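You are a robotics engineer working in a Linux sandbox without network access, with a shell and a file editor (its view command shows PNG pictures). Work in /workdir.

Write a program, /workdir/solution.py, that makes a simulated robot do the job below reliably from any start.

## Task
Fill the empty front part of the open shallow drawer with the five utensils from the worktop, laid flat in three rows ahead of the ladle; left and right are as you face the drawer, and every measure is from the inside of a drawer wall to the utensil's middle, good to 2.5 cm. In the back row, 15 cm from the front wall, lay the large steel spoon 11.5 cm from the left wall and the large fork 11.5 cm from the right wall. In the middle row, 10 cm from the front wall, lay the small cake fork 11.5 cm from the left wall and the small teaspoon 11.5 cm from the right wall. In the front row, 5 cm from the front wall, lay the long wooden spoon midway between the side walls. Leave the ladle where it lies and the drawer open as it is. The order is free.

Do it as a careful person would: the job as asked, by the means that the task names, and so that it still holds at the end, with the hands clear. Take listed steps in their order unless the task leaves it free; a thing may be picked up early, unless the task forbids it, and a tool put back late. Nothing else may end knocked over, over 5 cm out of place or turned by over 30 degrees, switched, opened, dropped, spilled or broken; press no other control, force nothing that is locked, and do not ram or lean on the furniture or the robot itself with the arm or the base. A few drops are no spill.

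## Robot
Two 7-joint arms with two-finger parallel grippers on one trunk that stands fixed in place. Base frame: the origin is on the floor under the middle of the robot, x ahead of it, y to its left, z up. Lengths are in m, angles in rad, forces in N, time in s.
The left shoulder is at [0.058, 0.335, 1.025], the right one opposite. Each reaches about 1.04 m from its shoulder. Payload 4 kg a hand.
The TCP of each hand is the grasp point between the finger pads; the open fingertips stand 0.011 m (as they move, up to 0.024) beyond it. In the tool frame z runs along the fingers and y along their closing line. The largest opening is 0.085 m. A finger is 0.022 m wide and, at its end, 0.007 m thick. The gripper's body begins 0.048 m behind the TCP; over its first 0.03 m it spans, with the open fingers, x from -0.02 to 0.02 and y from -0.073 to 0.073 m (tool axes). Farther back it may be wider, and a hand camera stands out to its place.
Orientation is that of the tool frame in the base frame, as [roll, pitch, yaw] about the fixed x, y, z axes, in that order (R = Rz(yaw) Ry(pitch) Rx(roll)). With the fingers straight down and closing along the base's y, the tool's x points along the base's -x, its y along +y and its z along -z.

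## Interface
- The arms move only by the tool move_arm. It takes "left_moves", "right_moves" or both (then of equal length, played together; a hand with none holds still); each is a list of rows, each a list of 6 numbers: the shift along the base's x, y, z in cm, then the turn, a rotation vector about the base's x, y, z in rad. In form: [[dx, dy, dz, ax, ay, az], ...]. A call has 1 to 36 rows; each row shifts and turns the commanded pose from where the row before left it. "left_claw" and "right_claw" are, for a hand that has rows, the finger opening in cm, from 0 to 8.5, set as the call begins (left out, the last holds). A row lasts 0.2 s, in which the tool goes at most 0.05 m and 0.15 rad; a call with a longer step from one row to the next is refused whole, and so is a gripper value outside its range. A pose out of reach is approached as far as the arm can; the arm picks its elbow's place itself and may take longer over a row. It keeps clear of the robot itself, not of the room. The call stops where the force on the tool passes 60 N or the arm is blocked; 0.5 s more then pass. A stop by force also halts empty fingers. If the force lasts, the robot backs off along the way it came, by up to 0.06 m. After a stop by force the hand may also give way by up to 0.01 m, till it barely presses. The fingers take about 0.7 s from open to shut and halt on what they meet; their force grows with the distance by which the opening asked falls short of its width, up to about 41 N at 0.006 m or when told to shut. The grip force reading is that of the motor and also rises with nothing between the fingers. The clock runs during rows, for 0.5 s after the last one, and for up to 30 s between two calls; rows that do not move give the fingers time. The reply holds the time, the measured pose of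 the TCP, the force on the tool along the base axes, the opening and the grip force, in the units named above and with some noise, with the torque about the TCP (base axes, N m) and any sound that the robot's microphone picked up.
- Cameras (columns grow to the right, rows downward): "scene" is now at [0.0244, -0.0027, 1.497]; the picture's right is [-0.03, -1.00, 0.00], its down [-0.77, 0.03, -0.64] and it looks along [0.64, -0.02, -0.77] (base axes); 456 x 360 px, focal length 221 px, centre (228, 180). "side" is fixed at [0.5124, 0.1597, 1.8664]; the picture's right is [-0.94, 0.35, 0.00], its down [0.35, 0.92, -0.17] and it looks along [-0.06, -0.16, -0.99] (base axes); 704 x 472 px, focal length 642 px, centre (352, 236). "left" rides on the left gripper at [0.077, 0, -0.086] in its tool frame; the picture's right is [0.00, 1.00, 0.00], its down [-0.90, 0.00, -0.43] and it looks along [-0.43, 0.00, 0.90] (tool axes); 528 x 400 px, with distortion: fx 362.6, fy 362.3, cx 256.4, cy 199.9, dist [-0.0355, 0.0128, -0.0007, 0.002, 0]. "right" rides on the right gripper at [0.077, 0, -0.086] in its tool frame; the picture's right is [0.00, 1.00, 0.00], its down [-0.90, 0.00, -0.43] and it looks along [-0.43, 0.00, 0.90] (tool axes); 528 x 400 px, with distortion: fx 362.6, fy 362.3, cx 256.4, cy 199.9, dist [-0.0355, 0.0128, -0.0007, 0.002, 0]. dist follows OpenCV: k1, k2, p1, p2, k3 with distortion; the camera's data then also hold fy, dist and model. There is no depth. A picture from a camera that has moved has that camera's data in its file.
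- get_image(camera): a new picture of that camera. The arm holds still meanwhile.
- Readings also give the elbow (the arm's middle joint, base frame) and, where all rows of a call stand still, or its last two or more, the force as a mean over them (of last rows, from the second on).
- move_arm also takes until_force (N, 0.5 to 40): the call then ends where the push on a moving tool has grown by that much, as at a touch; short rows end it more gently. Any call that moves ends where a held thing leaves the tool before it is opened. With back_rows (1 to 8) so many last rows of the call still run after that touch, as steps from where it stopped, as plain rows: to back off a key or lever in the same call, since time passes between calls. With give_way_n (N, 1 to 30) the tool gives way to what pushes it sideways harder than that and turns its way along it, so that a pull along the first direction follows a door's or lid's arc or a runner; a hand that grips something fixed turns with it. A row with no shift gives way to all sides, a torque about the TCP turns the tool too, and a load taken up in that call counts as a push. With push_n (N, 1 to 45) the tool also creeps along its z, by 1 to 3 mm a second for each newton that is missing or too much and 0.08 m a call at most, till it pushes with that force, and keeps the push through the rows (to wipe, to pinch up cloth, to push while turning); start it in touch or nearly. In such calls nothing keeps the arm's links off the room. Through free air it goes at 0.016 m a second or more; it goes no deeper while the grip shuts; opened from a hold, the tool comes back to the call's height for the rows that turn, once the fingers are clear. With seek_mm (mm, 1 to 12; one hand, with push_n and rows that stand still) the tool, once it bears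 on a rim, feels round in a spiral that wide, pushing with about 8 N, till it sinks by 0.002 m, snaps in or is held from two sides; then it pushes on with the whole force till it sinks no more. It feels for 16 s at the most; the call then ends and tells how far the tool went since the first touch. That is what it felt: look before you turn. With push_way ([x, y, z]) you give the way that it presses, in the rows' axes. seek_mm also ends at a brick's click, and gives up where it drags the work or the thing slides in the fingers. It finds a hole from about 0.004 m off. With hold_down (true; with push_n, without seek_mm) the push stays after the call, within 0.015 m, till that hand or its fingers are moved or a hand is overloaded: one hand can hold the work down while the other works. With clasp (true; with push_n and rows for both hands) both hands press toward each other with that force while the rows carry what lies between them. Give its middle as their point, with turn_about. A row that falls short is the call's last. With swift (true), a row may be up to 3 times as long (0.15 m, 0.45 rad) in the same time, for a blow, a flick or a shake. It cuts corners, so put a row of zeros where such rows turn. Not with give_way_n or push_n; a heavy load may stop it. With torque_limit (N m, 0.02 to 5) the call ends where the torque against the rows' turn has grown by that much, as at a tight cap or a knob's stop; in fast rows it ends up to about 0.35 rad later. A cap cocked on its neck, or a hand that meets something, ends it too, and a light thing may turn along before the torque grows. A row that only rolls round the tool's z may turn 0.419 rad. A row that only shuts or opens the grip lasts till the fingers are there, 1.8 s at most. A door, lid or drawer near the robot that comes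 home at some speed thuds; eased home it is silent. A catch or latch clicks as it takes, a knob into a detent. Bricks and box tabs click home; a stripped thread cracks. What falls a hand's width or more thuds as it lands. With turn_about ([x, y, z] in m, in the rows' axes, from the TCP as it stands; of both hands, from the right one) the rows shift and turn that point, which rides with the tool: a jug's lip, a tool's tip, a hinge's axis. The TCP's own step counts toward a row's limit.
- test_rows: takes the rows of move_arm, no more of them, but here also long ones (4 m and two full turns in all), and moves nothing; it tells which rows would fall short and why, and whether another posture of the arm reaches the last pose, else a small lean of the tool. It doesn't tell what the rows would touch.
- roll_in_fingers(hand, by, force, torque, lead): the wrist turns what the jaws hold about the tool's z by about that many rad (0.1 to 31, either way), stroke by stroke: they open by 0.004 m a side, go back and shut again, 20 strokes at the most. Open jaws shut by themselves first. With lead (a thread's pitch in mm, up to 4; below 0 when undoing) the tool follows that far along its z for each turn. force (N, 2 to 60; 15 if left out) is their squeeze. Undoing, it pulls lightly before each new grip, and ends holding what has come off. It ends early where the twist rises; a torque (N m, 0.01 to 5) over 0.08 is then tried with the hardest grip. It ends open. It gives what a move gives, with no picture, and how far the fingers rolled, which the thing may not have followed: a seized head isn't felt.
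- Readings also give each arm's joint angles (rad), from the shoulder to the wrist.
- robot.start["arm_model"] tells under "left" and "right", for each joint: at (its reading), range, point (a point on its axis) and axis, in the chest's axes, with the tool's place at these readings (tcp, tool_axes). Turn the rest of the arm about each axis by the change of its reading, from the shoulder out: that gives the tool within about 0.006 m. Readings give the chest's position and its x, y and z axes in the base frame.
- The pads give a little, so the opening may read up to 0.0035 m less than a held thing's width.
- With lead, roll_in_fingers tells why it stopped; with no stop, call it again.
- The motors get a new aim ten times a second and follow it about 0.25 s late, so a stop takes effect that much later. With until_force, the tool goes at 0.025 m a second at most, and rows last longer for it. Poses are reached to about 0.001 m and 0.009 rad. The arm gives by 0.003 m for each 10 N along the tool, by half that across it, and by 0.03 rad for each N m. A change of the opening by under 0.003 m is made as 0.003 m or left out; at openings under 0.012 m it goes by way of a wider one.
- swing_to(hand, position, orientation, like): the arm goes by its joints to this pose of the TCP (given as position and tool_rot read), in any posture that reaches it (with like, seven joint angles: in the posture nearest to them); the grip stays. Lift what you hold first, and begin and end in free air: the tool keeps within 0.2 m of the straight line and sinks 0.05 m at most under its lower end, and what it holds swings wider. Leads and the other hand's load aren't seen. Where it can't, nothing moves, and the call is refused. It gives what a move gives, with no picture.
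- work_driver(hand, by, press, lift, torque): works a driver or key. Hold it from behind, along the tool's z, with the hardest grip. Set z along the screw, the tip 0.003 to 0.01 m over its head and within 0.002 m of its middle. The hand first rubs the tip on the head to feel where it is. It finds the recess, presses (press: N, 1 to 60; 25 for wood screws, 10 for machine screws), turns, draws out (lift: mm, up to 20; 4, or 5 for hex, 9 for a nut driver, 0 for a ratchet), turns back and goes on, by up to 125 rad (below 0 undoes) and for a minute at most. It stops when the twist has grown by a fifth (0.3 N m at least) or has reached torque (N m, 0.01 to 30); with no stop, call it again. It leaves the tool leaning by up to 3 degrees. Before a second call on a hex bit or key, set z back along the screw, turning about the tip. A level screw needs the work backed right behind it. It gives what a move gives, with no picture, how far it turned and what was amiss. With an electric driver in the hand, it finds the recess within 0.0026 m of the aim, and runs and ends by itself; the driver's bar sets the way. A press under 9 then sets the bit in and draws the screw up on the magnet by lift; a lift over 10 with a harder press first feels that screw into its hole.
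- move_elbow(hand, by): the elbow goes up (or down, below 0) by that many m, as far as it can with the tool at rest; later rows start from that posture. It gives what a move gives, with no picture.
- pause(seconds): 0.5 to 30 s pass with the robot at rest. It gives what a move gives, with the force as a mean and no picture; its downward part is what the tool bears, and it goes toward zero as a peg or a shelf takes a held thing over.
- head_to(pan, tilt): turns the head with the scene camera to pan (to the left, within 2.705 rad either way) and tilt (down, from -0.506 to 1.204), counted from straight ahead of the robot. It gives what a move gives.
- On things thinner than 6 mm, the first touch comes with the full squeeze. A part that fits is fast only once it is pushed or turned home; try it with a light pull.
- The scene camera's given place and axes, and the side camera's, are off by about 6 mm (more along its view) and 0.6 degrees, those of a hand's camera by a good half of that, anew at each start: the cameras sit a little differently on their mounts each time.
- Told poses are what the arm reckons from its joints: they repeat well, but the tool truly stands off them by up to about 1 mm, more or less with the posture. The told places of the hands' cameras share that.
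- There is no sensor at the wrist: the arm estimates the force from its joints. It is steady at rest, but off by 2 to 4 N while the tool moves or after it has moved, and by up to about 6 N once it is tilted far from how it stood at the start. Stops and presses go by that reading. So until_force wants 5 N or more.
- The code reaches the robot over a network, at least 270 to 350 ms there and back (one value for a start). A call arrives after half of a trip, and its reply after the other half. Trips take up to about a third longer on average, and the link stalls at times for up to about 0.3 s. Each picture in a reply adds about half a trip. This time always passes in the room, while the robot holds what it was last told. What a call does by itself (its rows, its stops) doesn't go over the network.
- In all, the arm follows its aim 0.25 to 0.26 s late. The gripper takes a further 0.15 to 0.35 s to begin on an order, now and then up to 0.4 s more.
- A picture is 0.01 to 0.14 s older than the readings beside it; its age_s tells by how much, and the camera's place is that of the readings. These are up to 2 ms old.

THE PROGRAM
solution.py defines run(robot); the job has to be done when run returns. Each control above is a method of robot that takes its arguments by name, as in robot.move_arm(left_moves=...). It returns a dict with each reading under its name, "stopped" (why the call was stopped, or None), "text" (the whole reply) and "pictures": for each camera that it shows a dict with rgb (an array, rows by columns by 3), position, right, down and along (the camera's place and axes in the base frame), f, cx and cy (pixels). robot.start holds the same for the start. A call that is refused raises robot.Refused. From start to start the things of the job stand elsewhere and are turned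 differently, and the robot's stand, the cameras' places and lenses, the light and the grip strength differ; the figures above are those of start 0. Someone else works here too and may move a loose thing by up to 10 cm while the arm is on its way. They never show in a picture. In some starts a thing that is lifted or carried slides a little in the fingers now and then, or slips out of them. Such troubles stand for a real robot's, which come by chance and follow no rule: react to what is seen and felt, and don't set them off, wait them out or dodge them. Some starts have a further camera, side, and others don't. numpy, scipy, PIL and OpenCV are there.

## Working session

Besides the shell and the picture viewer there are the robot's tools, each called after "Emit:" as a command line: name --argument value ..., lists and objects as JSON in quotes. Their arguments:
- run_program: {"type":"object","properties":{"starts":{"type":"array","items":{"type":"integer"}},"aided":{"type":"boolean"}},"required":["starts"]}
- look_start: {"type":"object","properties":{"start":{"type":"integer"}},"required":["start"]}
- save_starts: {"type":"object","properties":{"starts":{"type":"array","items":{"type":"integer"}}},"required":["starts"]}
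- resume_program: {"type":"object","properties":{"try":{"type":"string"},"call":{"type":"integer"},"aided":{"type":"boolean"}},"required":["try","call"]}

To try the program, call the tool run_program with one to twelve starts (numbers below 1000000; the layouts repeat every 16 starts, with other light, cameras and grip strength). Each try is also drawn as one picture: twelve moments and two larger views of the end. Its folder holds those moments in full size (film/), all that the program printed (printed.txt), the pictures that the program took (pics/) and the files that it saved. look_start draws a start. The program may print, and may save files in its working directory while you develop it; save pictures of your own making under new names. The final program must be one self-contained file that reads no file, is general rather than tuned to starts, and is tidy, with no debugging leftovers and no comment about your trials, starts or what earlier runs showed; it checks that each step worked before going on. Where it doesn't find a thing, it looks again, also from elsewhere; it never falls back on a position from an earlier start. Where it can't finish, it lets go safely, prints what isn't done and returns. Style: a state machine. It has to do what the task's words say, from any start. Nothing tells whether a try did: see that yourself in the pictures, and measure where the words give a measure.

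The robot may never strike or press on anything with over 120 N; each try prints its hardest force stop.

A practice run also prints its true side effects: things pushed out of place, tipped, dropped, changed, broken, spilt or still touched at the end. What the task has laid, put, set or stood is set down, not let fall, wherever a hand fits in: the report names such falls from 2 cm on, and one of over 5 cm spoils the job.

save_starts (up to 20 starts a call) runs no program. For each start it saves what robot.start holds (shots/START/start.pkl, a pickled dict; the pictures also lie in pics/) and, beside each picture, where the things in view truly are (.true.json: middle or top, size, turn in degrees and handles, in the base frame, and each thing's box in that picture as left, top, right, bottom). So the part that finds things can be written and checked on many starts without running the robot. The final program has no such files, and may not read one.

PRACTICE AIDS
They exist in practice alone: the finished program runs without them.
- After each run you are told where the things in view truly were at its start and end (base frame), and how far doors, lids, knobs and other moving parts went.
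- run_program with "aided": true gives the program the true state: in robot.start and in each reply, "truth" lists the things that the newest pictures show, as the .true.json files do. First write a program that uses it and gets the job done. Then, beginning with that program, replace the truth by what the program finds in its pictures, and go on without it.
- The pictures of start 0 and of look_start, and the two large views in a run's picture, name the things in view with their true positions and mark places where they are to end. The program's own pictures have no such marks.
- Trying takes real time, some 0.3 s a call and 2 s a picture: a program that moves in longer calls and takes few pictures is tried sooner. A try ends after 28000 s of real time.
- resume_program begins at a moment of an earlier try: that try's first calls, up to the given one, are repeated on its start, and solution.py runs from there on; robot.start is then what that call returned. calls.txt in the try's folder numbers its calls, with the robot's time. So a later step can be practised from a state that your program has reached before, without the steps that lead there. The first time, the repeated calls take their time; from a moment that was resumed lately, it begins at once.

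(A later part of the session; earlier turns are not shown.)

```bash
cd /workdir; cat src/10_models.py src/20_arm.py
```

```text
"""Lays the five utensils from the worktop in three rows in the open drawer.

The drawer and the utensils are found by fitting their outlines to the edges in the
hand cameras' pictures. A state machine then takes one utensil at a time, sets it down
by touch, and ends by measuring all five against the drawer's walls.

Lengths are in metres and angles in radians. A hand's pose is [x, y, z, yaw, roll, tilt]:
with roll and tilt zero the fingers point down and the camera is on the side `yaw`;
roll leans the hand about that direction, and tilt raises the camera's side.
"""
from contextlib import suppress
from dataclasses import dataclass, replace
from enum import Enum, auto
from functools import lru_cache
from itertools import product

import cv2
import numpy as np
from scipy.spatial.distance import cdist
from scipy.spatial.transform import Rotation

UP = np.array([0.0, 0.0, 1.0])
FINGERS_DOWN = np.diag([1.0, -1.0, -1.0])

# The drawer's shape: inner half width, and its walls' heights over the floor and thicknesses.
HALF_WIDTH = 0.2275
SIDE_HEIGHT, SIDE_THICKNESS = 0.077, 0.010
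FRONT_HEIGHT, FRONT_THICKNESS = 0.088, 0.0215
WORKTOP_THICKNESS, TRIM_WIDTH = 0.042, 0.016
DRAWER_DROP = 0.136  # from the worktop down to the drawer's floor
# The ladle may lie anywhere behind the back row, so the hand keeps out of this cylinder.
LADLE_DISTANCE, LADLE_RADIUS = 0.235, 0.033

FROM_SIDE_WALL = 0.115
WELL_PLACED, TOLERANCE = 0.012, 0.022

WORKTOP_DEPTH = 0.40
CELL, DIRECTIONS = 0.002, 12
FAINT_EDGE, PLAIN_EDGE, STRONG_EDGE = 0.003, 0.03, 0.1
DOUBTFUL_SCORE, SURE_SCORE = 0.3, 0.45
# The outline of a fingertip as its camera sees it, from the middle of the pad's end, in tool axes.
FINGERTIP = np.array([(0.011, 0.0065, -0.012), (0.011, 0.0065, -0.003), (0.0104, 0.0065, -0.0017),
                      (0.0104, 0, -0.0017), (0.008, 0, 0), (-0.008, 0, 0), (-0.011, 0, -0.003),
                      (-0.011, 0, -0.022)])

PARK_JOINTS = [-0.5, 0.0, 0.1, 1.7, 0.0, 1.5, 2.2]  # far from all the joints' limits
FULL_OPENING = 0.085
RELEASE_GAP = 0.009
ARM_REACH, HAND_LENGTH = 0.715, 0.31
TRAVEL_HEIGHT = 0.035
HOVER_HEIGHT = 0.03
TOUCH_FORCE, PRESS_DEPTH = 6.0, 0.003
VIEW_DISTANCE, WIDE_VIEW_DISTANCE = 0.34, 0.42
AWKWARD = 6.0  # the cost of a plan from which on the utensil is first slid to a better place
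MAX_TRIES, MAX_TROUBLES, MAX_STEPS = 16, 5, 600


def wrap(angle, period=2 * np.pi):
    return (angle + period / 2) % period - period / 2


def heading(yaw):
    return np.array([np.cos(yaw), np.sin(yaw), 0.0])


def turn_about_z(yaw):
    return np.column_stack([heading(yaw), heading(yaw + np.pi / 2), UP])


def along_lines(corners, step):
    """Evenly spread points on a polyline, and its direction at each of them."""
    corners = np.asarray(corners, float)
    at = np.r_[0, np.cumsum(np.linalg.norm(np.diff(corners, axis=0), axis=1))]
    number = max(1, round(at[-1] / step))
    marks = (np.arange(number) + 0.5) * at[-1] / number
    piece = np.searchsorted(at, marks) - 1
    ways = (corners[piece + 1] - corners[piece]) / np.diff(at)[piece, None]
    return corners[piece] + ways * (marks - at[piece])[:, None], ways


# ---------------------------------------------------------------- the things


class Utensil:
    """A utensil's shape and its place in the drawer.

    `profile` lists (distance from the middle toward the head, half width, height) from the
    handle's end to the head's. `grips` lists (distance, width), the surest first: the steel
    handles are wedges that squeeze out of the fingertips, so the heads are gripped.
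    The steel ones roll flat by themselves when a leaning hand sets them down.
    """

    def __init__(self, name, row, side, profile, grips, steel=True):
        self.name, self.row, self.side = name, row, side
        self.grips, self.steel = grips, steel
        self.profile = np.array(profile, float)
        self.length = self.profile[-1, 0] - self.profile[0, 0]
        loop = np.vstack([self.profile, self.profile[::-1] * [1, -1, 1], self.profile[:1]])
        self.outline, self.ways = along_lines(loop, 0.002)
        # The outline in ten parts: its two ends, and four stretches on either side.
        stretch = np.digitize(self.outline[:, 0] / self.length, (-0.48, -0.15, 0.13, 0.3, 0.48))
        labels = np.where(stretch % 5, stretch * np.sign(self.outline[:, 1]), stretch + 10)
        self.parts = labels == np.unique(labels)[:, None]
        self.head = stretch >= 3


def oval(start, end, half_width, height):
    angles = np.linspace(0.25, np.pi - 0.15, 11)
    middle, radius = (start + end) / 2, (end - start) / 2
    return [(middle - radius * np.cos(a), half_width * np.sin(a), height) for a in angles]


def steel_handle(scale):
    return [(-0.0955 * scale, 0.004 * scale, 0.002), (-0.085 * scale, 0.0077 * scale, 0.002),
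            (0.025 * scale, 0.0026 * scale, 0.009)]


def spoon_profile(scale):
    return steel_handle(scale) + oval(0.036 * scale, 0.0955 * scale, 0.019 * scale, 0.006)


def fork_profile(scale):
    return steel_handle(scale) + [(0.042 * scale, 0.0052 * scale, 0.004),
                                  (0.056 * scale, 0.0118 * scale, 0.002),
                                  (0.095 * scale, 0.0118 * scale, 0.004)]


# Back row first, so that the fingers never have to open between two laid rows.
UTENSILS = [
    Utensil("spoon", 0.15, 1, spoon_profile(1.0),
            [(0.063, 0.038), (0.053, 0.037), (0.078, 0.036)]),
    Utensil("fork", 0.15, -1, fork_profile(1.0),
            [(0.060, 0.024), (0.045, 0.024), (0.078, 0.024)]),
    Utensil("cake fork", 0.10, 1, fork_profile(0.763),
            [(0.047, 0.018), (0.035, 0.018), (0.058, 0.018), (0.0, 0.010)]),
    Utensil("teaspoon", 0.10, -1, spoon_profile(0.686),
            [(0.044, 0.026), (0.052, 0.026), (0.0, 0.010)]),
    Utensil("wooden spoon", 0.05, 0,
            [(-0.150, 0.003, 0.006), (-0.144, 0.0065, 0.006)] + oval(0.065, 0.1505, 0.024, 0.008),
            [(0.030, 0.013), (0.0, 0.013), (0.045, 0.013), (-0.03, 0.013)], steel=False),
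]


@dataclass(frozen=True, eq=False)
class Sighting:
    """Where a utensil lies: its middle on the surface below it, and its head's direction."""
    utensil: Utensil
    middle: np.ndarray
    yaw: float
    score: float = 0.0

    def point(self, distance):
        return self.middle + distance * heading(self.yaw)

    def outline(self):
        return self.middle + self.utensil.outline @ turn_about_z(self.yaw).T

    def shift_from(self, other):
        """How far the end that moved most lies from where it lay in the other sighting."""
        ends = (-self.utensil.length / 2, self.utensil.length / 2)
        return max(np.linalg.norm(self.point(s) - other.point(s)) for s in ends)

    def ways(self):
        return self.utensil.ways @ turn_about_z(self.yaw).T

    def holds(self, points, margin):
        """Which points lie within the outline, widened by the margin."""
        along, across, _ = ((points - self.middle) @ turn_about_z(self.yaw)).T
        half_width = np.interp(along, *self.utensil.profile.T[:2])
        return (np.abs(along) < self.utensil.length / 2 + margin) & (np.abs(across) < half_width + margin)


@dataclass(frozen=True)
class Kitchen:
    """The drawer and the worktop. Local axes: from the middle of the front wall's inside,
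    u toward the back, v to the left, and z as in the base frame."""
    x: float
    y: float
    yaw: float
    floor: float
    top: float
    edge: float

    def to_base(self, local):
        return np.asarray(local) @ turn_about_z(self.yaw).T + [self.x, self.y, 0.0]

    def to_local(self, points):
        return (np.asarray(points) - [self.x, self.y, 0.0]) @ turn_about_z(self.yaw)

    def in_drawer(self, point):
        return point[2] < (self.floor + self.top) / 2

    def goal(self, utensil):
        return self.to_base([utensil.row, utensil.side * (HALF_WIDTH - FROM_SIDE_WALL), self.floor])

    def misplacement(self, sighting):
        """How far the utensil's middle is from its goal, or one of its ends from its row."""
        if not self.in_drawer(sighting.middle):
            return np.inf
        u, v, _ = (sighting.middle - self.goal(sighting.utensil)) @ turn_about_z(self.yaw)
        skew = sighting.utensil.length / 2 * abs(np.cos(sighting.yaw - self.yaw))
        return max(np.hypot(u, v), abs(u) + skew)

    def in_the_way(self, sighting, utensil):
        """Whether the sighted utensil lies where another, or the fingers round it, are to go."""
        room = Sighting(utensil, self.goal(utensil), self.yaw + np.pi / 2)
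        turned = replace(room, yaw=room.yaw + np.pi)
        return self.in_drawer(sighting.middle) and any(
            place.holds(sighting.outline(), 0.014).any() for place in (room, turned))

    def clearances(self, points):
        """Least distances of points in or over the drawer from the furniture and from the ladle."""
        local = self.to_local(points).reshape(-1, 3)
        local[:, 1] = np.abs(local[:, 1])
        boxes = [((-FRONT_THICKNESS, -1, 0), (0, 1, self.floor + FRONT_HEIGHT)),
                 ((0, HALF_WIDTH, 0), (1, HALF_WIDTH + SIDE_THICKNESS, self.floor + SIDE_HEIGHT)),
                 ((self.edge, -1, self.top - WORKTOP_THICKNESS), (1, 1, self.top))]
        least = np.inf
        for low, high in boxes:
            out = np.maximum(low - local, local - high)
            signed = np.linalg.norm(np.maximum(out, 0), axis=1) + np.minimum(out.max(axis=1), 0)
            least = min(least, signed.min())
        ladle = np.hypot(local[:, 0] - LADLE_DISTANCE, local[:, 2] - self.floor - LADLE_RADIUS)
        return least, ladle.min() - LADLE_RADIUS


# ---------------------------------------------------------------- the arms


class Blocked(Exception):
    """A move was stopped or fell short."""


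class Dropped(Exception):
    """The held utensil has left the fingers."""


def tool_axes(pose):
    yaw, roll, tilt = pose[3:]
    return Rotation.from_euler("ZXY", [yaw, roll, -tilt]).as_matrix() @ FINGERS_DOWN


def tip_depth(opening):
    """How far the fingertips stand beyond the TCP; they swing on links 57 mm long."""
    return np.sqrt(0.0568 ** 2 - (opening / 2 - 0.0054) ** 2) - 0.0327


@lru_cache(maxsize=None)
def hand_points(opening):
    """Points on the fingers, the hand's body and its camera, in tool axes."""
    half, tip = opening / 2, tip_depth(opening)
    finger = [(0.011, half + 0.007, tip), (0.011, half + 0.014, tip - 0.02),
              (0.014, half + 0.018, tip - 0.04), (0.018, half + 0.032, tip - 0.05),
              (0.020, 0.068, -0.072), (0.020, 0.066, -0.085), (0.035, 0.040, -0.095),
              (0.035, 0.040, -0.2)]
    body = [(0.02, 0, -0.048), (0.045, 0, -0.08), (0.045, 0, -0.2)]
    camera = [(0.045, 0.024, -0.10), (0.098, 0.024, -0.075), (0.11, 0.024, -0.105)]
    finger, body, camera = (along_lines(part, 0.005)[0] for part in (finger, body, camera))
    return np.vstack([finger * [a, b, 1] for a in (1, -1) for b in (1, -1)]
                     + [body, body * [-1, 1, 1], camera, camera * [1, -1, 1]])


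def touching_pose(point, angles, opening):
    """The pose with the fingers round a utensil lying at `point`, one tip on its surface."""
    x, y, z = tool_axes([0, 0, 0, *angles]).T
    tips_height = 0.011 * abs(x[2]) + (opening / 2 + 0.007) * abs(y[2])
    tips = point + 0.004 * UP + z * (tips_height - 0.004) / z[2]
    return np.r_[tips - z * tip_depth(opening), angles]


def pressing_pose(point, angles):
    """The pose with the lowest edge of the shut fingertips at `point`."""
    axes = tool_axes([0, 0, 0, *angles])
    edge = np.r_[-np.sign(axes[2, :2].round(3)) * [0.011, 0.007], tip_depth(0.0)]
    return np.r_[point - axes @ edge, angles]


def lifted(pose, height):
    return pose + np.r_[UP * height, 0, 0, 0]


def drawn_back(pose, height):
    """The pose this much higher, following the hand's lean toward or away from the robot."""
    fingers = tool_axes(pose)[:, 2]
    return pose + height * np.array([fingers[0] / fingers[2], 0, 1, 0, 0, 0])


class Arm:
    def __init__(self, robot, name):
        self.robot, self.name = robot, name
        self.side = 1 if name == "left" else -1
        # With the camera on the inner side, the wrist can turn far either way.
        self.inward = -self.side * np.pi / 2
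        self.shoulder = np.add(robot.start["chest position"],
                               robot.start["arm_model"][name]["point"][1])
        self.holding = False
        self.camera_shift = np.zeros(3)
        self.read(robot.start)

    def read(self, reply):
        self.axes = Rotation.from_euler("xyz", reply[self.name + "_tool_rot"]).as_matrix()
        yaw, roll, pitch = Rotation.from_matrix(self.axes @ FINGERS_DOWN).as_euler("ZXY")
        self.pose = np.r_[reply[self.name + "_position"], self.near_inward(yaw), roll, -pitch]
        self.opening = reply[self.name + "_gripper_width"]
        self.joints = np.array(reply[self.name + "_joint angles"])

    def near_inward(self, yaw):
        return self.inward + wrap(yaw - self.inward)

    def overreach(self, pose):
        """By how much the wrist would be too far from the shoulder."""
        wrist = pose[:3] - HAND_LENGTH * tool_axes(pose)[:, 2]
        return np.linalg.norm(wrist - self.shoulder) - ARM_REACH

    def send(self, rows, opening=None, **options):
        options[self.name + "_moves"] = [[float(value) for value in row] for row in rows]
        if opening is not None:
            options[self.name + "_claw"] = float(np.clip(opening * 100, 0, FULL_OPENING * 100))
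        reply = self.robot.move_arm(**options)
        self.read(reply)
        stopped = reply["stopped"] or ""
        if self.holding and ("left the tool" in stopped or self.opening < 0.004):
            self.holding = False
            raise Dropped("the utensil slipped out of the fingers")
        return stopped

    @staticmethod
    def rows_through(path):
        turns = Rotation.from_matrix([tool_axes(pose) for pose in path])
        return np.hstack([np.diff(np.array(path)[:, :3], axis=0) * 100,
                          (turns[1:] * turns[:-1].inv()).as_rotvec()])

    def move(self, *goals, opening=None, exact=True):
        """Goes through the goals, starting and stopping gently at each."""
        stride = 0.02 if self.holding else 0.03
        path = [self.pose]
        for goal in goals:
            start, change = path[-1], goal - path[-1]
            steps = int(max(np.linalg.norm(change[:3]) / stride, np.abs(change[3:]).sum() / 0.09)) + 1
            path += [start + change * (3 - 2 * k) * k * k for k in np.arange(1, steps + 1) / steps]
        rows = self.rows_through(path)
        for first in range(0, len(rows), 36):
            stopped = self.send(rows[first:first + 36], opening)
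            if stopped:
                raise Blocked(stopped)
        miss = self.pose - goals[-1]
        if exact and (np.linalg.norm(miss[:3]) > 0.008 or np.abs(miss[3:]).max() > 0.06):
            raise Blocked("the pose is out of reach")

    def nudge(self, height):
        """Shifts the commanded pose up or down, also against a surface."""
        self.send(self.rows_through([self.pose, lifted(self.pose, height)]))

    def press_on(self, pose):
        """Creeps down through the pose until the hand is borne, and leaves it pressing lightly.

        The force reading can feign a touch, so a touch counts only if a small push further
        does not lower the hand. Tells whether there was one.
        """
        for _ in range(5):
            path = [self.pose]
            for goal in (lifted(pose, 0.008), lifted(pose, -0.015)):
                if goal[2] < self.pose[2] - 0.001:
                    steps = min(18, int(np.linalg.norm((goal - path[-1])[:3]) / 0.004) + 1)
                    path += list(np.linspace(path[-1], goal, steps + 1)[1:])
            if len(path) == 1 or not self.send(self.rows_through(path), until_force=TOUCH_FORCE):
                return False
            height = self.pose[2]
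            self.nudge(-PRESS_DEPTH)
            if height - self.pose[2] < 0.6 * PRESS_DEPTH:
                return True
        return False

    def set_opening(self, opening):
        return self.send([np.zeros(6)], opening)

    def park(self):
        """Goes aside, and there unwinds the joints if they are far from their easy posture."""
        pose = np.array([0.30, 0.50 * self.side, 1.12, self.inward, 0, 0])
        self.move(pose, opening=FULL_OPENING, exact=False)
        if np.abs(self.joints - PARK_JOINTS).max() > 1.2:
            orientation = Rotation.from_matrix(tool_axes(pose)).as_euler("xyz")
            with suppress(self.robot.Refused):
                self.read(self.robot.swing_to(hand=self.name, position=pose[:3].tolist(),
                                              orientation=orientation.tolist(), like=PARK_JOINTS))

    def look(self):
        return View(self.robot.get_image(camera=self.name)["pictures"][self.name], self)

    def viewing_pose(self, point, distance, yaw=None):
        """A pose within reach from which the camera looks at a point from nearly above."""
        yaw = self.inward if yaw is None else yaw
        options = []
        for roll, tilt in product(np.radians(range(-35, 36, 5)), np.radians([-10, 0, 10, 20, 30])):
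            axes = tool_axes([0, 0, 0, yaw, roll, tilt])
            sight = axes @ [-0.38, 0, 0.925]
            pose = np.r_[point - distance * sight - axes @ [0.077, 0, -0.086], yaw, roll, tilt]
            options.append((100 * max(self.overreach(pose), 0) + sight[2], pose))
        return min(options, key=lambda option: option[0])[1]
```

```bash
cd /workdir; cat src/30_vision.py
```

```text
# ---------------------------------------------------------------- seeing


def brightness_and_warmth(rgb, blur):
    """Two logarithmic channels, whose differences are free of the light's strength and colour."""
    red, green, blue = cv2.split(np.log(cv2.GaussianBlur(rgb.astype(np.float32), (0, 0), blur) + 12))
    return cv2.merge([(red + green + blue) / 3, 0.8 * (red - blue)])


def edge_map(rgb, blur, half):
    """Per pixel, the strength of the edge there, and that times cosine and sine of twice its angle.

    Only crests of the contrast count, which leaves out soft shadows; a crest of `half` gives 0.5.
    """
    channels = brightness_and_warmth(rgb, blur)
    dx, dy = (cv2.Sobel(channels, -1, *order, scale=blur / 8) for order in ((1, 0), (0, 1)))
    xx, xy, yy = ((a * b).sum(axis=2) for a, b in ((dx, dx), (dx, dy), (dy, dy)))
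    contrast, normal = np.sqrt(xx + yy), np.arctan2(2 * xy, xx - yy) / 2
    rows, columns = np.indices(contrast.shape, np.float32)
    beside = [cv2.remap(contrast, columns + step * np.cos(normal), rows + step * np.sin(normal),
                        cv2.INTER_LINEAR, borderMode=cv2.BORDER_REPLICATE) for step in (-2 * blur, 2 * blur)]
    crest = np.maximum(contrast - (beside[0] + beside[1]) / 2, 0)
    strength = crest / (crest + half)
    return cv2.merge([strength, -strength * np.cos(2 * normal), -strength * np.sin(2 * normal)])


def edge_strength(edges, angle):
    """From 0 to 1, how plainly an edge runs at this angle."""
    agreement = edges[..., 1] * np.cos(2 * angle) + edges[..., 2] * np.sin(2 * angle)
    return np.maximum(1.5 * agreement - 0.5 * edges[..., 0], 0)


def grid_peak(score, start, steps, counts):
    """The peak of a score within so many steps of the start, to a ninth of a step."""
    for _ in range(3):
        grid = start + np.array(list(product(*(range(-n, n + 1) for n in counts)))) * steps
        start = grid[np.argmax(np.concatenate([score(part) for part in np.array_split(grid, len(grid) // 1000 + 1)]))]
        steps, counts = np.divide(steps, 3), np.minimum(counts, 2)
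    return start


class View:
    """A picture with its camera, and the hand that carries it, if any."""

    def __init__(self, picture, arm=None):
        self.picture, self.arm, self.rgb = picture, arm, np.asarray(picture["rgb"])
        self.axes = np.column_stack([picture["right"], picture["down"], picture["along"]])
        self.edge_maps = {}
        self.free = np.zeros(self.rgb.shape[:2], np.uint8)
        self.free[3:-3, 3:-3] = 1
        if arm:
            self.tcp, self.tool_axes, self.opening = arm.pose[:3], arm.axes, arm.opening
            self.mask_fingers()

    @property
    def position(self):
        shift = self.tool_axes @ self.arm.camera_shift if self.arm else 0.0
        return np.asarray(self.picture["position"]) + shift

    def mask_fingers(self):
        half, tip = self.opening / 2, tip_depth(self.opening)
        corners = np.array([(x, half + y, tip + z) for x in (-0.013, 0.013) for y, z in (
            (-0.001, 0.001), (0.009, 0.001), (0.018, -0.02), (0.035, -0.05), (-0.001, -0.045))])
        for side in (1, -1):
            pixels = self.project(self.tcp + (corners * [1, side, 1]) @ self.tool_axes.T)
            corner = [[self.rgb.shape[1] * (side > 0), y] for y in (pixels[:, 1].min() + 90, 1000)]
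            cv2.fillConvexPoly(self.free, cv2.convexHull(np.vstack([pixels, corner]).astype(np.int32)), 0)

    def project(self, points):
        camera = self.picture
        local = (points - self.position) @ self.axes
        x, y = np.moveaxis(np.clip(local[..., :2] / np.maximum(local[..., 2:], 1e-3), -2, 2), -1, 0)
        k1, k2, p1, p2, k3 = camera.get("dist", np.zeros(5))
        r2 = x * x + y * y
        radial = 1 + r2 * (k1 + r2 * (k2 + r2 * k3))
        x, y = (x * radial + 2 * p1 * x * y + p2 * (r2 + 2 * x * x),
                y * radial + 2 * p2 * x * y + p1 * (r2 + 2 * y * y))
        return np.stack([camera["cx"] + camera["f"] * x,
                         camera["cy"] + camera.get("fy", camera["f"]) * y], axis=-1)

    @staticmethod
    def sample(image, pixels, interpolation=cv2.INTER_LINEAR, borderValue=0):
        grid = pixels.reshape(-1, pixels.shape[-2], 2).astype(np.float32)
        return cv2.remap(image, grid, None, interpolation, borderValue=borderValue).reshape(pixels.shape[:-1] + image.shape[2:])

    def shows(self, points):
        return self.sample(self.free, self.project(points), cv2.INTER_NEAREST) > 0

    def edges_at(self, points, ways, blur, half):
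        """The strength of edges that run through the points in these directions."""
        if (blur, half) not in self.edge_maps:
            self.edge_maps[blur, half] = edge_map(self.rgb, blur, half)
        typical = points.reshape(-1, *points.shape[-2:]).mean(axis=0)
        across, down = (self.project(typical + 0.001 * ways) - self.project(typical)).T
        edges = self.sample(self.edge_maps[blur, half], self.project(points))
        return edge_strength(edges, np.arctan2(down, across))

    def paling(self, first, second):
        """From -1 to 1, how much paler the second points are; wood is dark in the blue channel."""
        blue = np.log(cv2.GaussianBlur(self.rgb[..., 2].astype(np.float32), (0, 0), 0.8) + 12)
        blue[self.free == 0] = np.nan
        pair = [self.sample(blue, self.project(points), borderValue=np.nan) for points in (first, second)]
        return np.nan_to_num(np.tanh((pair[1] - pair[0]) / 0.6))

    def warmth_at(self, points):
        return np.median(brightness_and_warmth(self.sample(self.rgb, self.project(points))[None], 1.0)[..., 1])


def sample_lines(lines, step):
    return tuple(np.vstack(part) for part in zip(*(along_lines(line, step) for line in lines)))


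def calibrate_camera(arm, views):
    """Finds how the camera sits off its told place, from the open fingertips in its pictures."""
    half, tip = views[0].opening / 2, tip_depth(views[0].opening)
    outline = FINGERTIP + [0, half, tip]
    points, ways = sample_lines([outline, outline * [1, -1, 1]], 0.001)

    def score(shifts, blur):
        offsets = points - shifts[:, None]
        return np.mean([view.edges_at(view.tcp + offsets @ view.tool_axes.T, ways @ view.tool_axes.T,
                                      blur, STRONG_EDGE).mean(axis=-1) for view in views], axis=0)

    arm.camera_shift = np.zeros(3)
    rough = grid_peak(lambda shifts: score(shifts, 2.5), np.zeros(3), 0.0015, [8, 8, 9])
    arm.camera_shift = grid_peak(lambda shifts: score(shifts, 1.2), rough, 0.0005, [3, 3, 3])


def on_surface(view, kitchen, points, in_drawer):
    """Which of these points lie on the worktop, or on the part of the drawer's floor in sight."""
    local, camera = kitchen.to_local(points), kitchen.to_local(view.position)
    if not in_drawer:
        return view.shows(points) & (local[..., 0] > kitchen.edge + TRIM_WIDTH + 0.003)

    def sight_line(z):
        return local + (camera - local) * ((z - local[..., 2:]) / (camera[2] - local[..., 2:]))

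    levels = (kitchen.top, kitchen.top - WORKTOP_THICKNESS)
    under = np.maximum(*(sight_line(z)[..., 0] for z in levels))
    front = np.minimum(local[..., 0], sight_line(kitchen.floor + FRONT_HEIGHT)[..., 0])
    side = np.maximum(np.abs(local[..., 1]), np.abs(sight_line(kitchen.floor + SIDE_HEIGHT)[..., 1]))
    back = np.maximum(under, local[..., 0])
    return view.shows(points) & (back < kitchen.edge - 0.003) & (front > 0.003) & (side < HALF_WIDTH - 0.003)


def surface_edges(view, kitchen, in_drawer):
    """A top view of a surface: its points and, for each direction, how plainly an edge runs near them."""
    level = kitchen.floor if in_drawer else kitchen.top
    low, high = (0.0, kitchen.edge) if in_drawer else (kitchen.edge, kitchen.edge + WORKTOP_DEPTH)
    us = np.arange(low, high, CELL / 2)
    vs = kitchen.to_local(view.position)[1] + np.arange(-0.4, 0.4, CELL / 2)
    points = kitchen.to_base(np.stack(np.broadcast_arrays(us, vs[:, None], level + 0.004), axis=-1))
    valid = on_surface(view, kitchen, points, in_drawer)
    column, row, width, height = cv2.boundingRect(valid.astype(np.uint8))
    if min(width, height) < 20:
        return None, None
    points, valid = (array[row:row + height, column:column + width] for array in (points, valid))
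    edges = edge_map(view.sample(view.rgb, view.project(points)), 1.2, 2 * FAINT_EDGE)
    maps = []
    for angle in np.arange(DIRECTIONS) * np.pi / DIRECTIONS:
        strength = cv2.dilate((edge_strength(edges, angle) * valid).astype(np.float32), np.ones((2, 2)))
        maps.append((cv2.GaussianBlur(strength, (0, 0), 0.8)[::2, ::2] * 255).astype(np.uint16))
    return points[::2, ::2] - 0.004 * UP, np.array(maps)


def outline_matches(kitchen, utensil, points, maps):
    """The likeliest places and turns of a utensil in a top view."""
    margin = int(utensil.length / 2 / CELL) + 3
    padded = np.pad(maps, ((0, 0), (margin, margin), (margin, margin)))
    rows, columns = maps.shape[1:]
    best, best_turn = np.zeros((rows, columns), np.float32), np.zeros((rows, columns))
    left = utensil.outline[:, 1] > 0
    groups = [np.flatnonzero((utensil.head == head) & (left == side))
              for head, side in product((False, True), repeat=2)]
    for turn in np.arange(0, 2 * np.pi, 0.006 / utensil.length):
        cells = np.rint(utensil.outline @ turn_about_z(turn).T / CELL).astype(int) + margin
        angles = np.arctan2(utensil.ways[:, 1], utensil.ways[:, 0]) + turn
        bins = np.rint(angles * DIRECTIONS / np.pi).astype(int) % DIRECTIONS
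        score = 1.0
        for group in groups:
            total = np.zeros((rows, columns), np.uint16)
            chosen = group[np.linspace(0, len(group) - 1, 14).astype(int)]
            for (column, row, _), direction in zip(cells[chosen], bins[chosen]):
                total += padded[direction, row:row + rows, column:column + columns]
            score = score * (total * np.float32(1 / 255 / len(chosen)))
        best_turn[score > best] = turn
        best = np.maximum(best, score)
    peaks = np.argwhere((best == cv2.dilate(best, np.ones((7, 7)))) & (best > 0.2 ** 4))
    peaks = sorted(map(tuple, peaks), key=lambda peak: -best[peak])[:4]
    return [Sighting(utensil, points[peak], wrap(best_turn[peak] + kitchen.yaw)) for peak in peaks]


def fit_outline(view, guess, visible, blur=1.0):
    """Shifts and turns a utensil's outline until its visible points lie on the picture's edges."""
    utensil, frame = guess.utensil, turn_about_z(guess.yaw)
    points, ways = guess.outline()[visible], guess.ways()[visible]
    toward_head = utensil.outline[visible, :1] / utensil.length
    # Edges across the utensil are few, and they alone tell where it lies lengthwise.
    weights = 1 + 3 * np.abs(utensil.ways[visible, 1])

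    def score(changes):
        forward, head, tail = changes.T[..., None, None]
        moved = points + forward * frame[:, 0] + ((head + tail) / 2 + (head - tail) * toward_head) * frame[:, 1]
        return view.edges_at(moved, ways, blur, PLAIN_EDGE) @ weights

    forward, head, tail = grid_peak(score, np.zeros(3), [0.0015, 0.001, 0.001], [4, 5, 4])
    return replace(guess, middle=guess.middle + frame[:, :2] @ [forward, (head + tail) / 2],
                   yaw=guess.yaw + (head - tail) / utensil.length)


def likeness(view, sighting, visible, in_drawer, blur=1.0):
    """From 0 to 1, how well even the weakest parts of an outline are borne out by edges."""
    outline, ways = sighting.outline(), sighting.ways()
    outward = np.cross(UP, ways)
    edges = view.edges_at(outline + np.multiply.outer([-0.001, 0, 0.001], outward), ways, blur, FAINT_EDGE)
    means = sorted(edges.max(axis=0)[part & visible].mean() for part in sighting.utensil.parts
                   if visible[part].mean() > 0.4)
    if len(means) < 4:
        return 0.0
    # Steel is greyer than the drawer, and not much warmer in colour than the worktop.
    inside, outside = (view.warmth_at((outline + step * outward)[visible]) for step in (-0.003, 0.008))
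    too_warm = (inside - outside - (0.0 if in_drawer else 0.42)) * sighting.utensil.steel
    return np.mean(means[:3]) * np.interp(too_warm, (0, 0.2), (1, 0.6))


def find_utensils(view, kitchen):
    """The utensils that lie in nearly full sight on the worktop or in the drawer."""
    fits = []
    for in_drawer in (False, True):
        points, maps = surface_edges(view, kitchen, in_drawer)
        for utensil in UTENSILS if maps is not None else ():
            for guess in outline_matches(kitchen, utensil, points, maps):
                fit = fit_outline(view, guess, on_surface(view, kitchen, guess.outline(), in_drawer))
                visible = on_surface(view, kitchen, fit.outline(), in_drawer)
                fits.append((replace(fit, score=likeness(view, fit, visible, in_drawer)), visible))
    claimed = {}
    for fit, visible in sorted(fits, key=lambda pair: -pair[0].score):
        # The same edges cannot belong to two utensils, so the better fit keeps them.
        own = visible & ~np.any([other.holds(fit.outline(), 0.003) for other, _ in claimed.values()], axis=0)
        if fit.score > DOUBTFUL_SCORE and own.mean() > 0.4 and own.sum() > 0.55 * visible.sum():
            claimed.setdefault(fit.utensil, (fit, visible))
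    return [fit for fit, visible in claimed.values() if visible.mean() > 0.85]


def follow_utensil(view, kitchen, sighting):
    """The utensil as seen from just above it, or None if it no longer lies about where it was."""
    in_drawer = kitchen.in_drawer(sighting.middle)
    visible = on_surface(view, kitchen, sighting.outline(), in_drawer)
    if visible.mean() < 0.2:
        return None
    fit = fit_outline(view, sighting, visible, blur=2.8)
    score = likeness(view, fit, on_surface(view, kitchen, fit.outline(), in_drawer), in_drawer, blur=2.8)
    return fit if score > min(0.75 * sighting.score, SURE_SCORE) else None


def kitchen_lines(kitchen):
    """Points on the rims of the drawer and the worktop, and for each the way to its paler side."""
    front, side = kitchen.floor + FRONT_HEIGHT, kitchen.floor + SIDE_HEIGHT
    across = [(0, kitchen.floor, -1), (0, front, -1), (-FRONT_THICKNESS, front, 1),
              (kitchen.edge + TRIM_WIDTH, kitchen.top, 1), (kitchen.edge, kitchen.top, 1),
              (kitchen.edge + 0.002, kitchen.top - WORKTOP_THICKNESS, 1)]
    lengthwise = [(HALF_WIDTH, kitchen.floor, 1), (HALF_WIDTH, side, 1), (HALF_WIDTH + SIDE_THICKNESS, side, -1)]
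    marks = [(u, v, z, way, 0, 0) for u, z, way in across for v in np.linspace(-0.22, 0.22, 16)]
    marks += [(u, sign * v, z, 0, sign * way, 0) for v, z, way in lengthwise
              for u in np.linspace(0.02, 0.18, 10) for sign in (1, -1)]
    points, ways = np.hsplit(np.array(marks), 2)
    return kitchen.to_base(points), ways @ turn_about_z(kitchen.yaw).T


def fit_lines(views, kitchen, width, steps, counts):
    """Moves the kitchen onto the views' rims: along x, y and z, about z, and by the drawer's opening.

    Returns the kitchen and, from 0 to 1, how plainly its rims show in contrasts over this width.
    """
    points, ways = kitchen_lines(kitchen)
    turning = np.cross(UP, points - [kitchen.x, kitchen.y, 0])
    opening = np.outer(kitchen.to_local(points)[:, 0] > kitchen.edge - 0.001, heading(kitchen.yaw))

    def score(changes):
        moved = points + changes[:, None, :3] + changes[:, 3:4, None] * turning + changes[:, 4:, None] * opening
        return sum(view.paling(moved - ways * width / 2, moved + ways * width / 2).sum(axis=1) for view in views)

    x, y, z, yaw, edge = change = grid_peak(score, np.zeros(5), steps, counts)
    quality = score(change[None])[0] / max(sum(view.shows(points).sum() for view in views), 1)
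    return Kitchen(kitchen.x + x, kitchen.y + y, kitchen.yaw + yaw,
                   kitchen.floor + z, kitchen.top + z, kitchen.edge + edge), quality


def locate_kitchen(view):
    """Roughly where the open drawer is, anywhere within the arms' reach."""
    middle_of_reach = Kitchen(0.32, 0.0, 0.0, 0.78, 0.78 + DRAWER_DROP, 0.22)
    rough, _ = fit_lines([view], middle_of_reach, 0.014, [0.01, 0.008, 0.015, 0.05, 0.0], [20, 30, 4, 3, 0])
    return fit_lines([view], rough, 0.008, [0.005, 0.003, 0.008, 0.015, 0.01], [3, 2, 2, 1, 2])[0]


def fit_kitchen(views, guess):
    """The kitchen as the hand cameras see it, or None if they don't bear the guess out."""
    rough, _ = fit_lines(views, guess, 0.009, [0.005, 0.005, 0.008, 0.02, 0.008], [8, 5, 7, 1, 2])
    kitchen, quality = fit_lines(views, rough, 0.004, [0.0015, 0.0015, 0.002, 0.005, 0.002], [2, 2, 3, 2, 2])
    return kitchen if quality > SURE_SCORE else None


def refit_drawer(views, kitchen):
    """The kitchen with the drawer as far out as it is now."""
    fit, quality = fit_lines(views, kitchen, 0.005, [0.003, 0, 0, 0, 0.003], [12, 0, 0, 0, 12])
    return fit if quality > SURE_SCORE else kitchen
```

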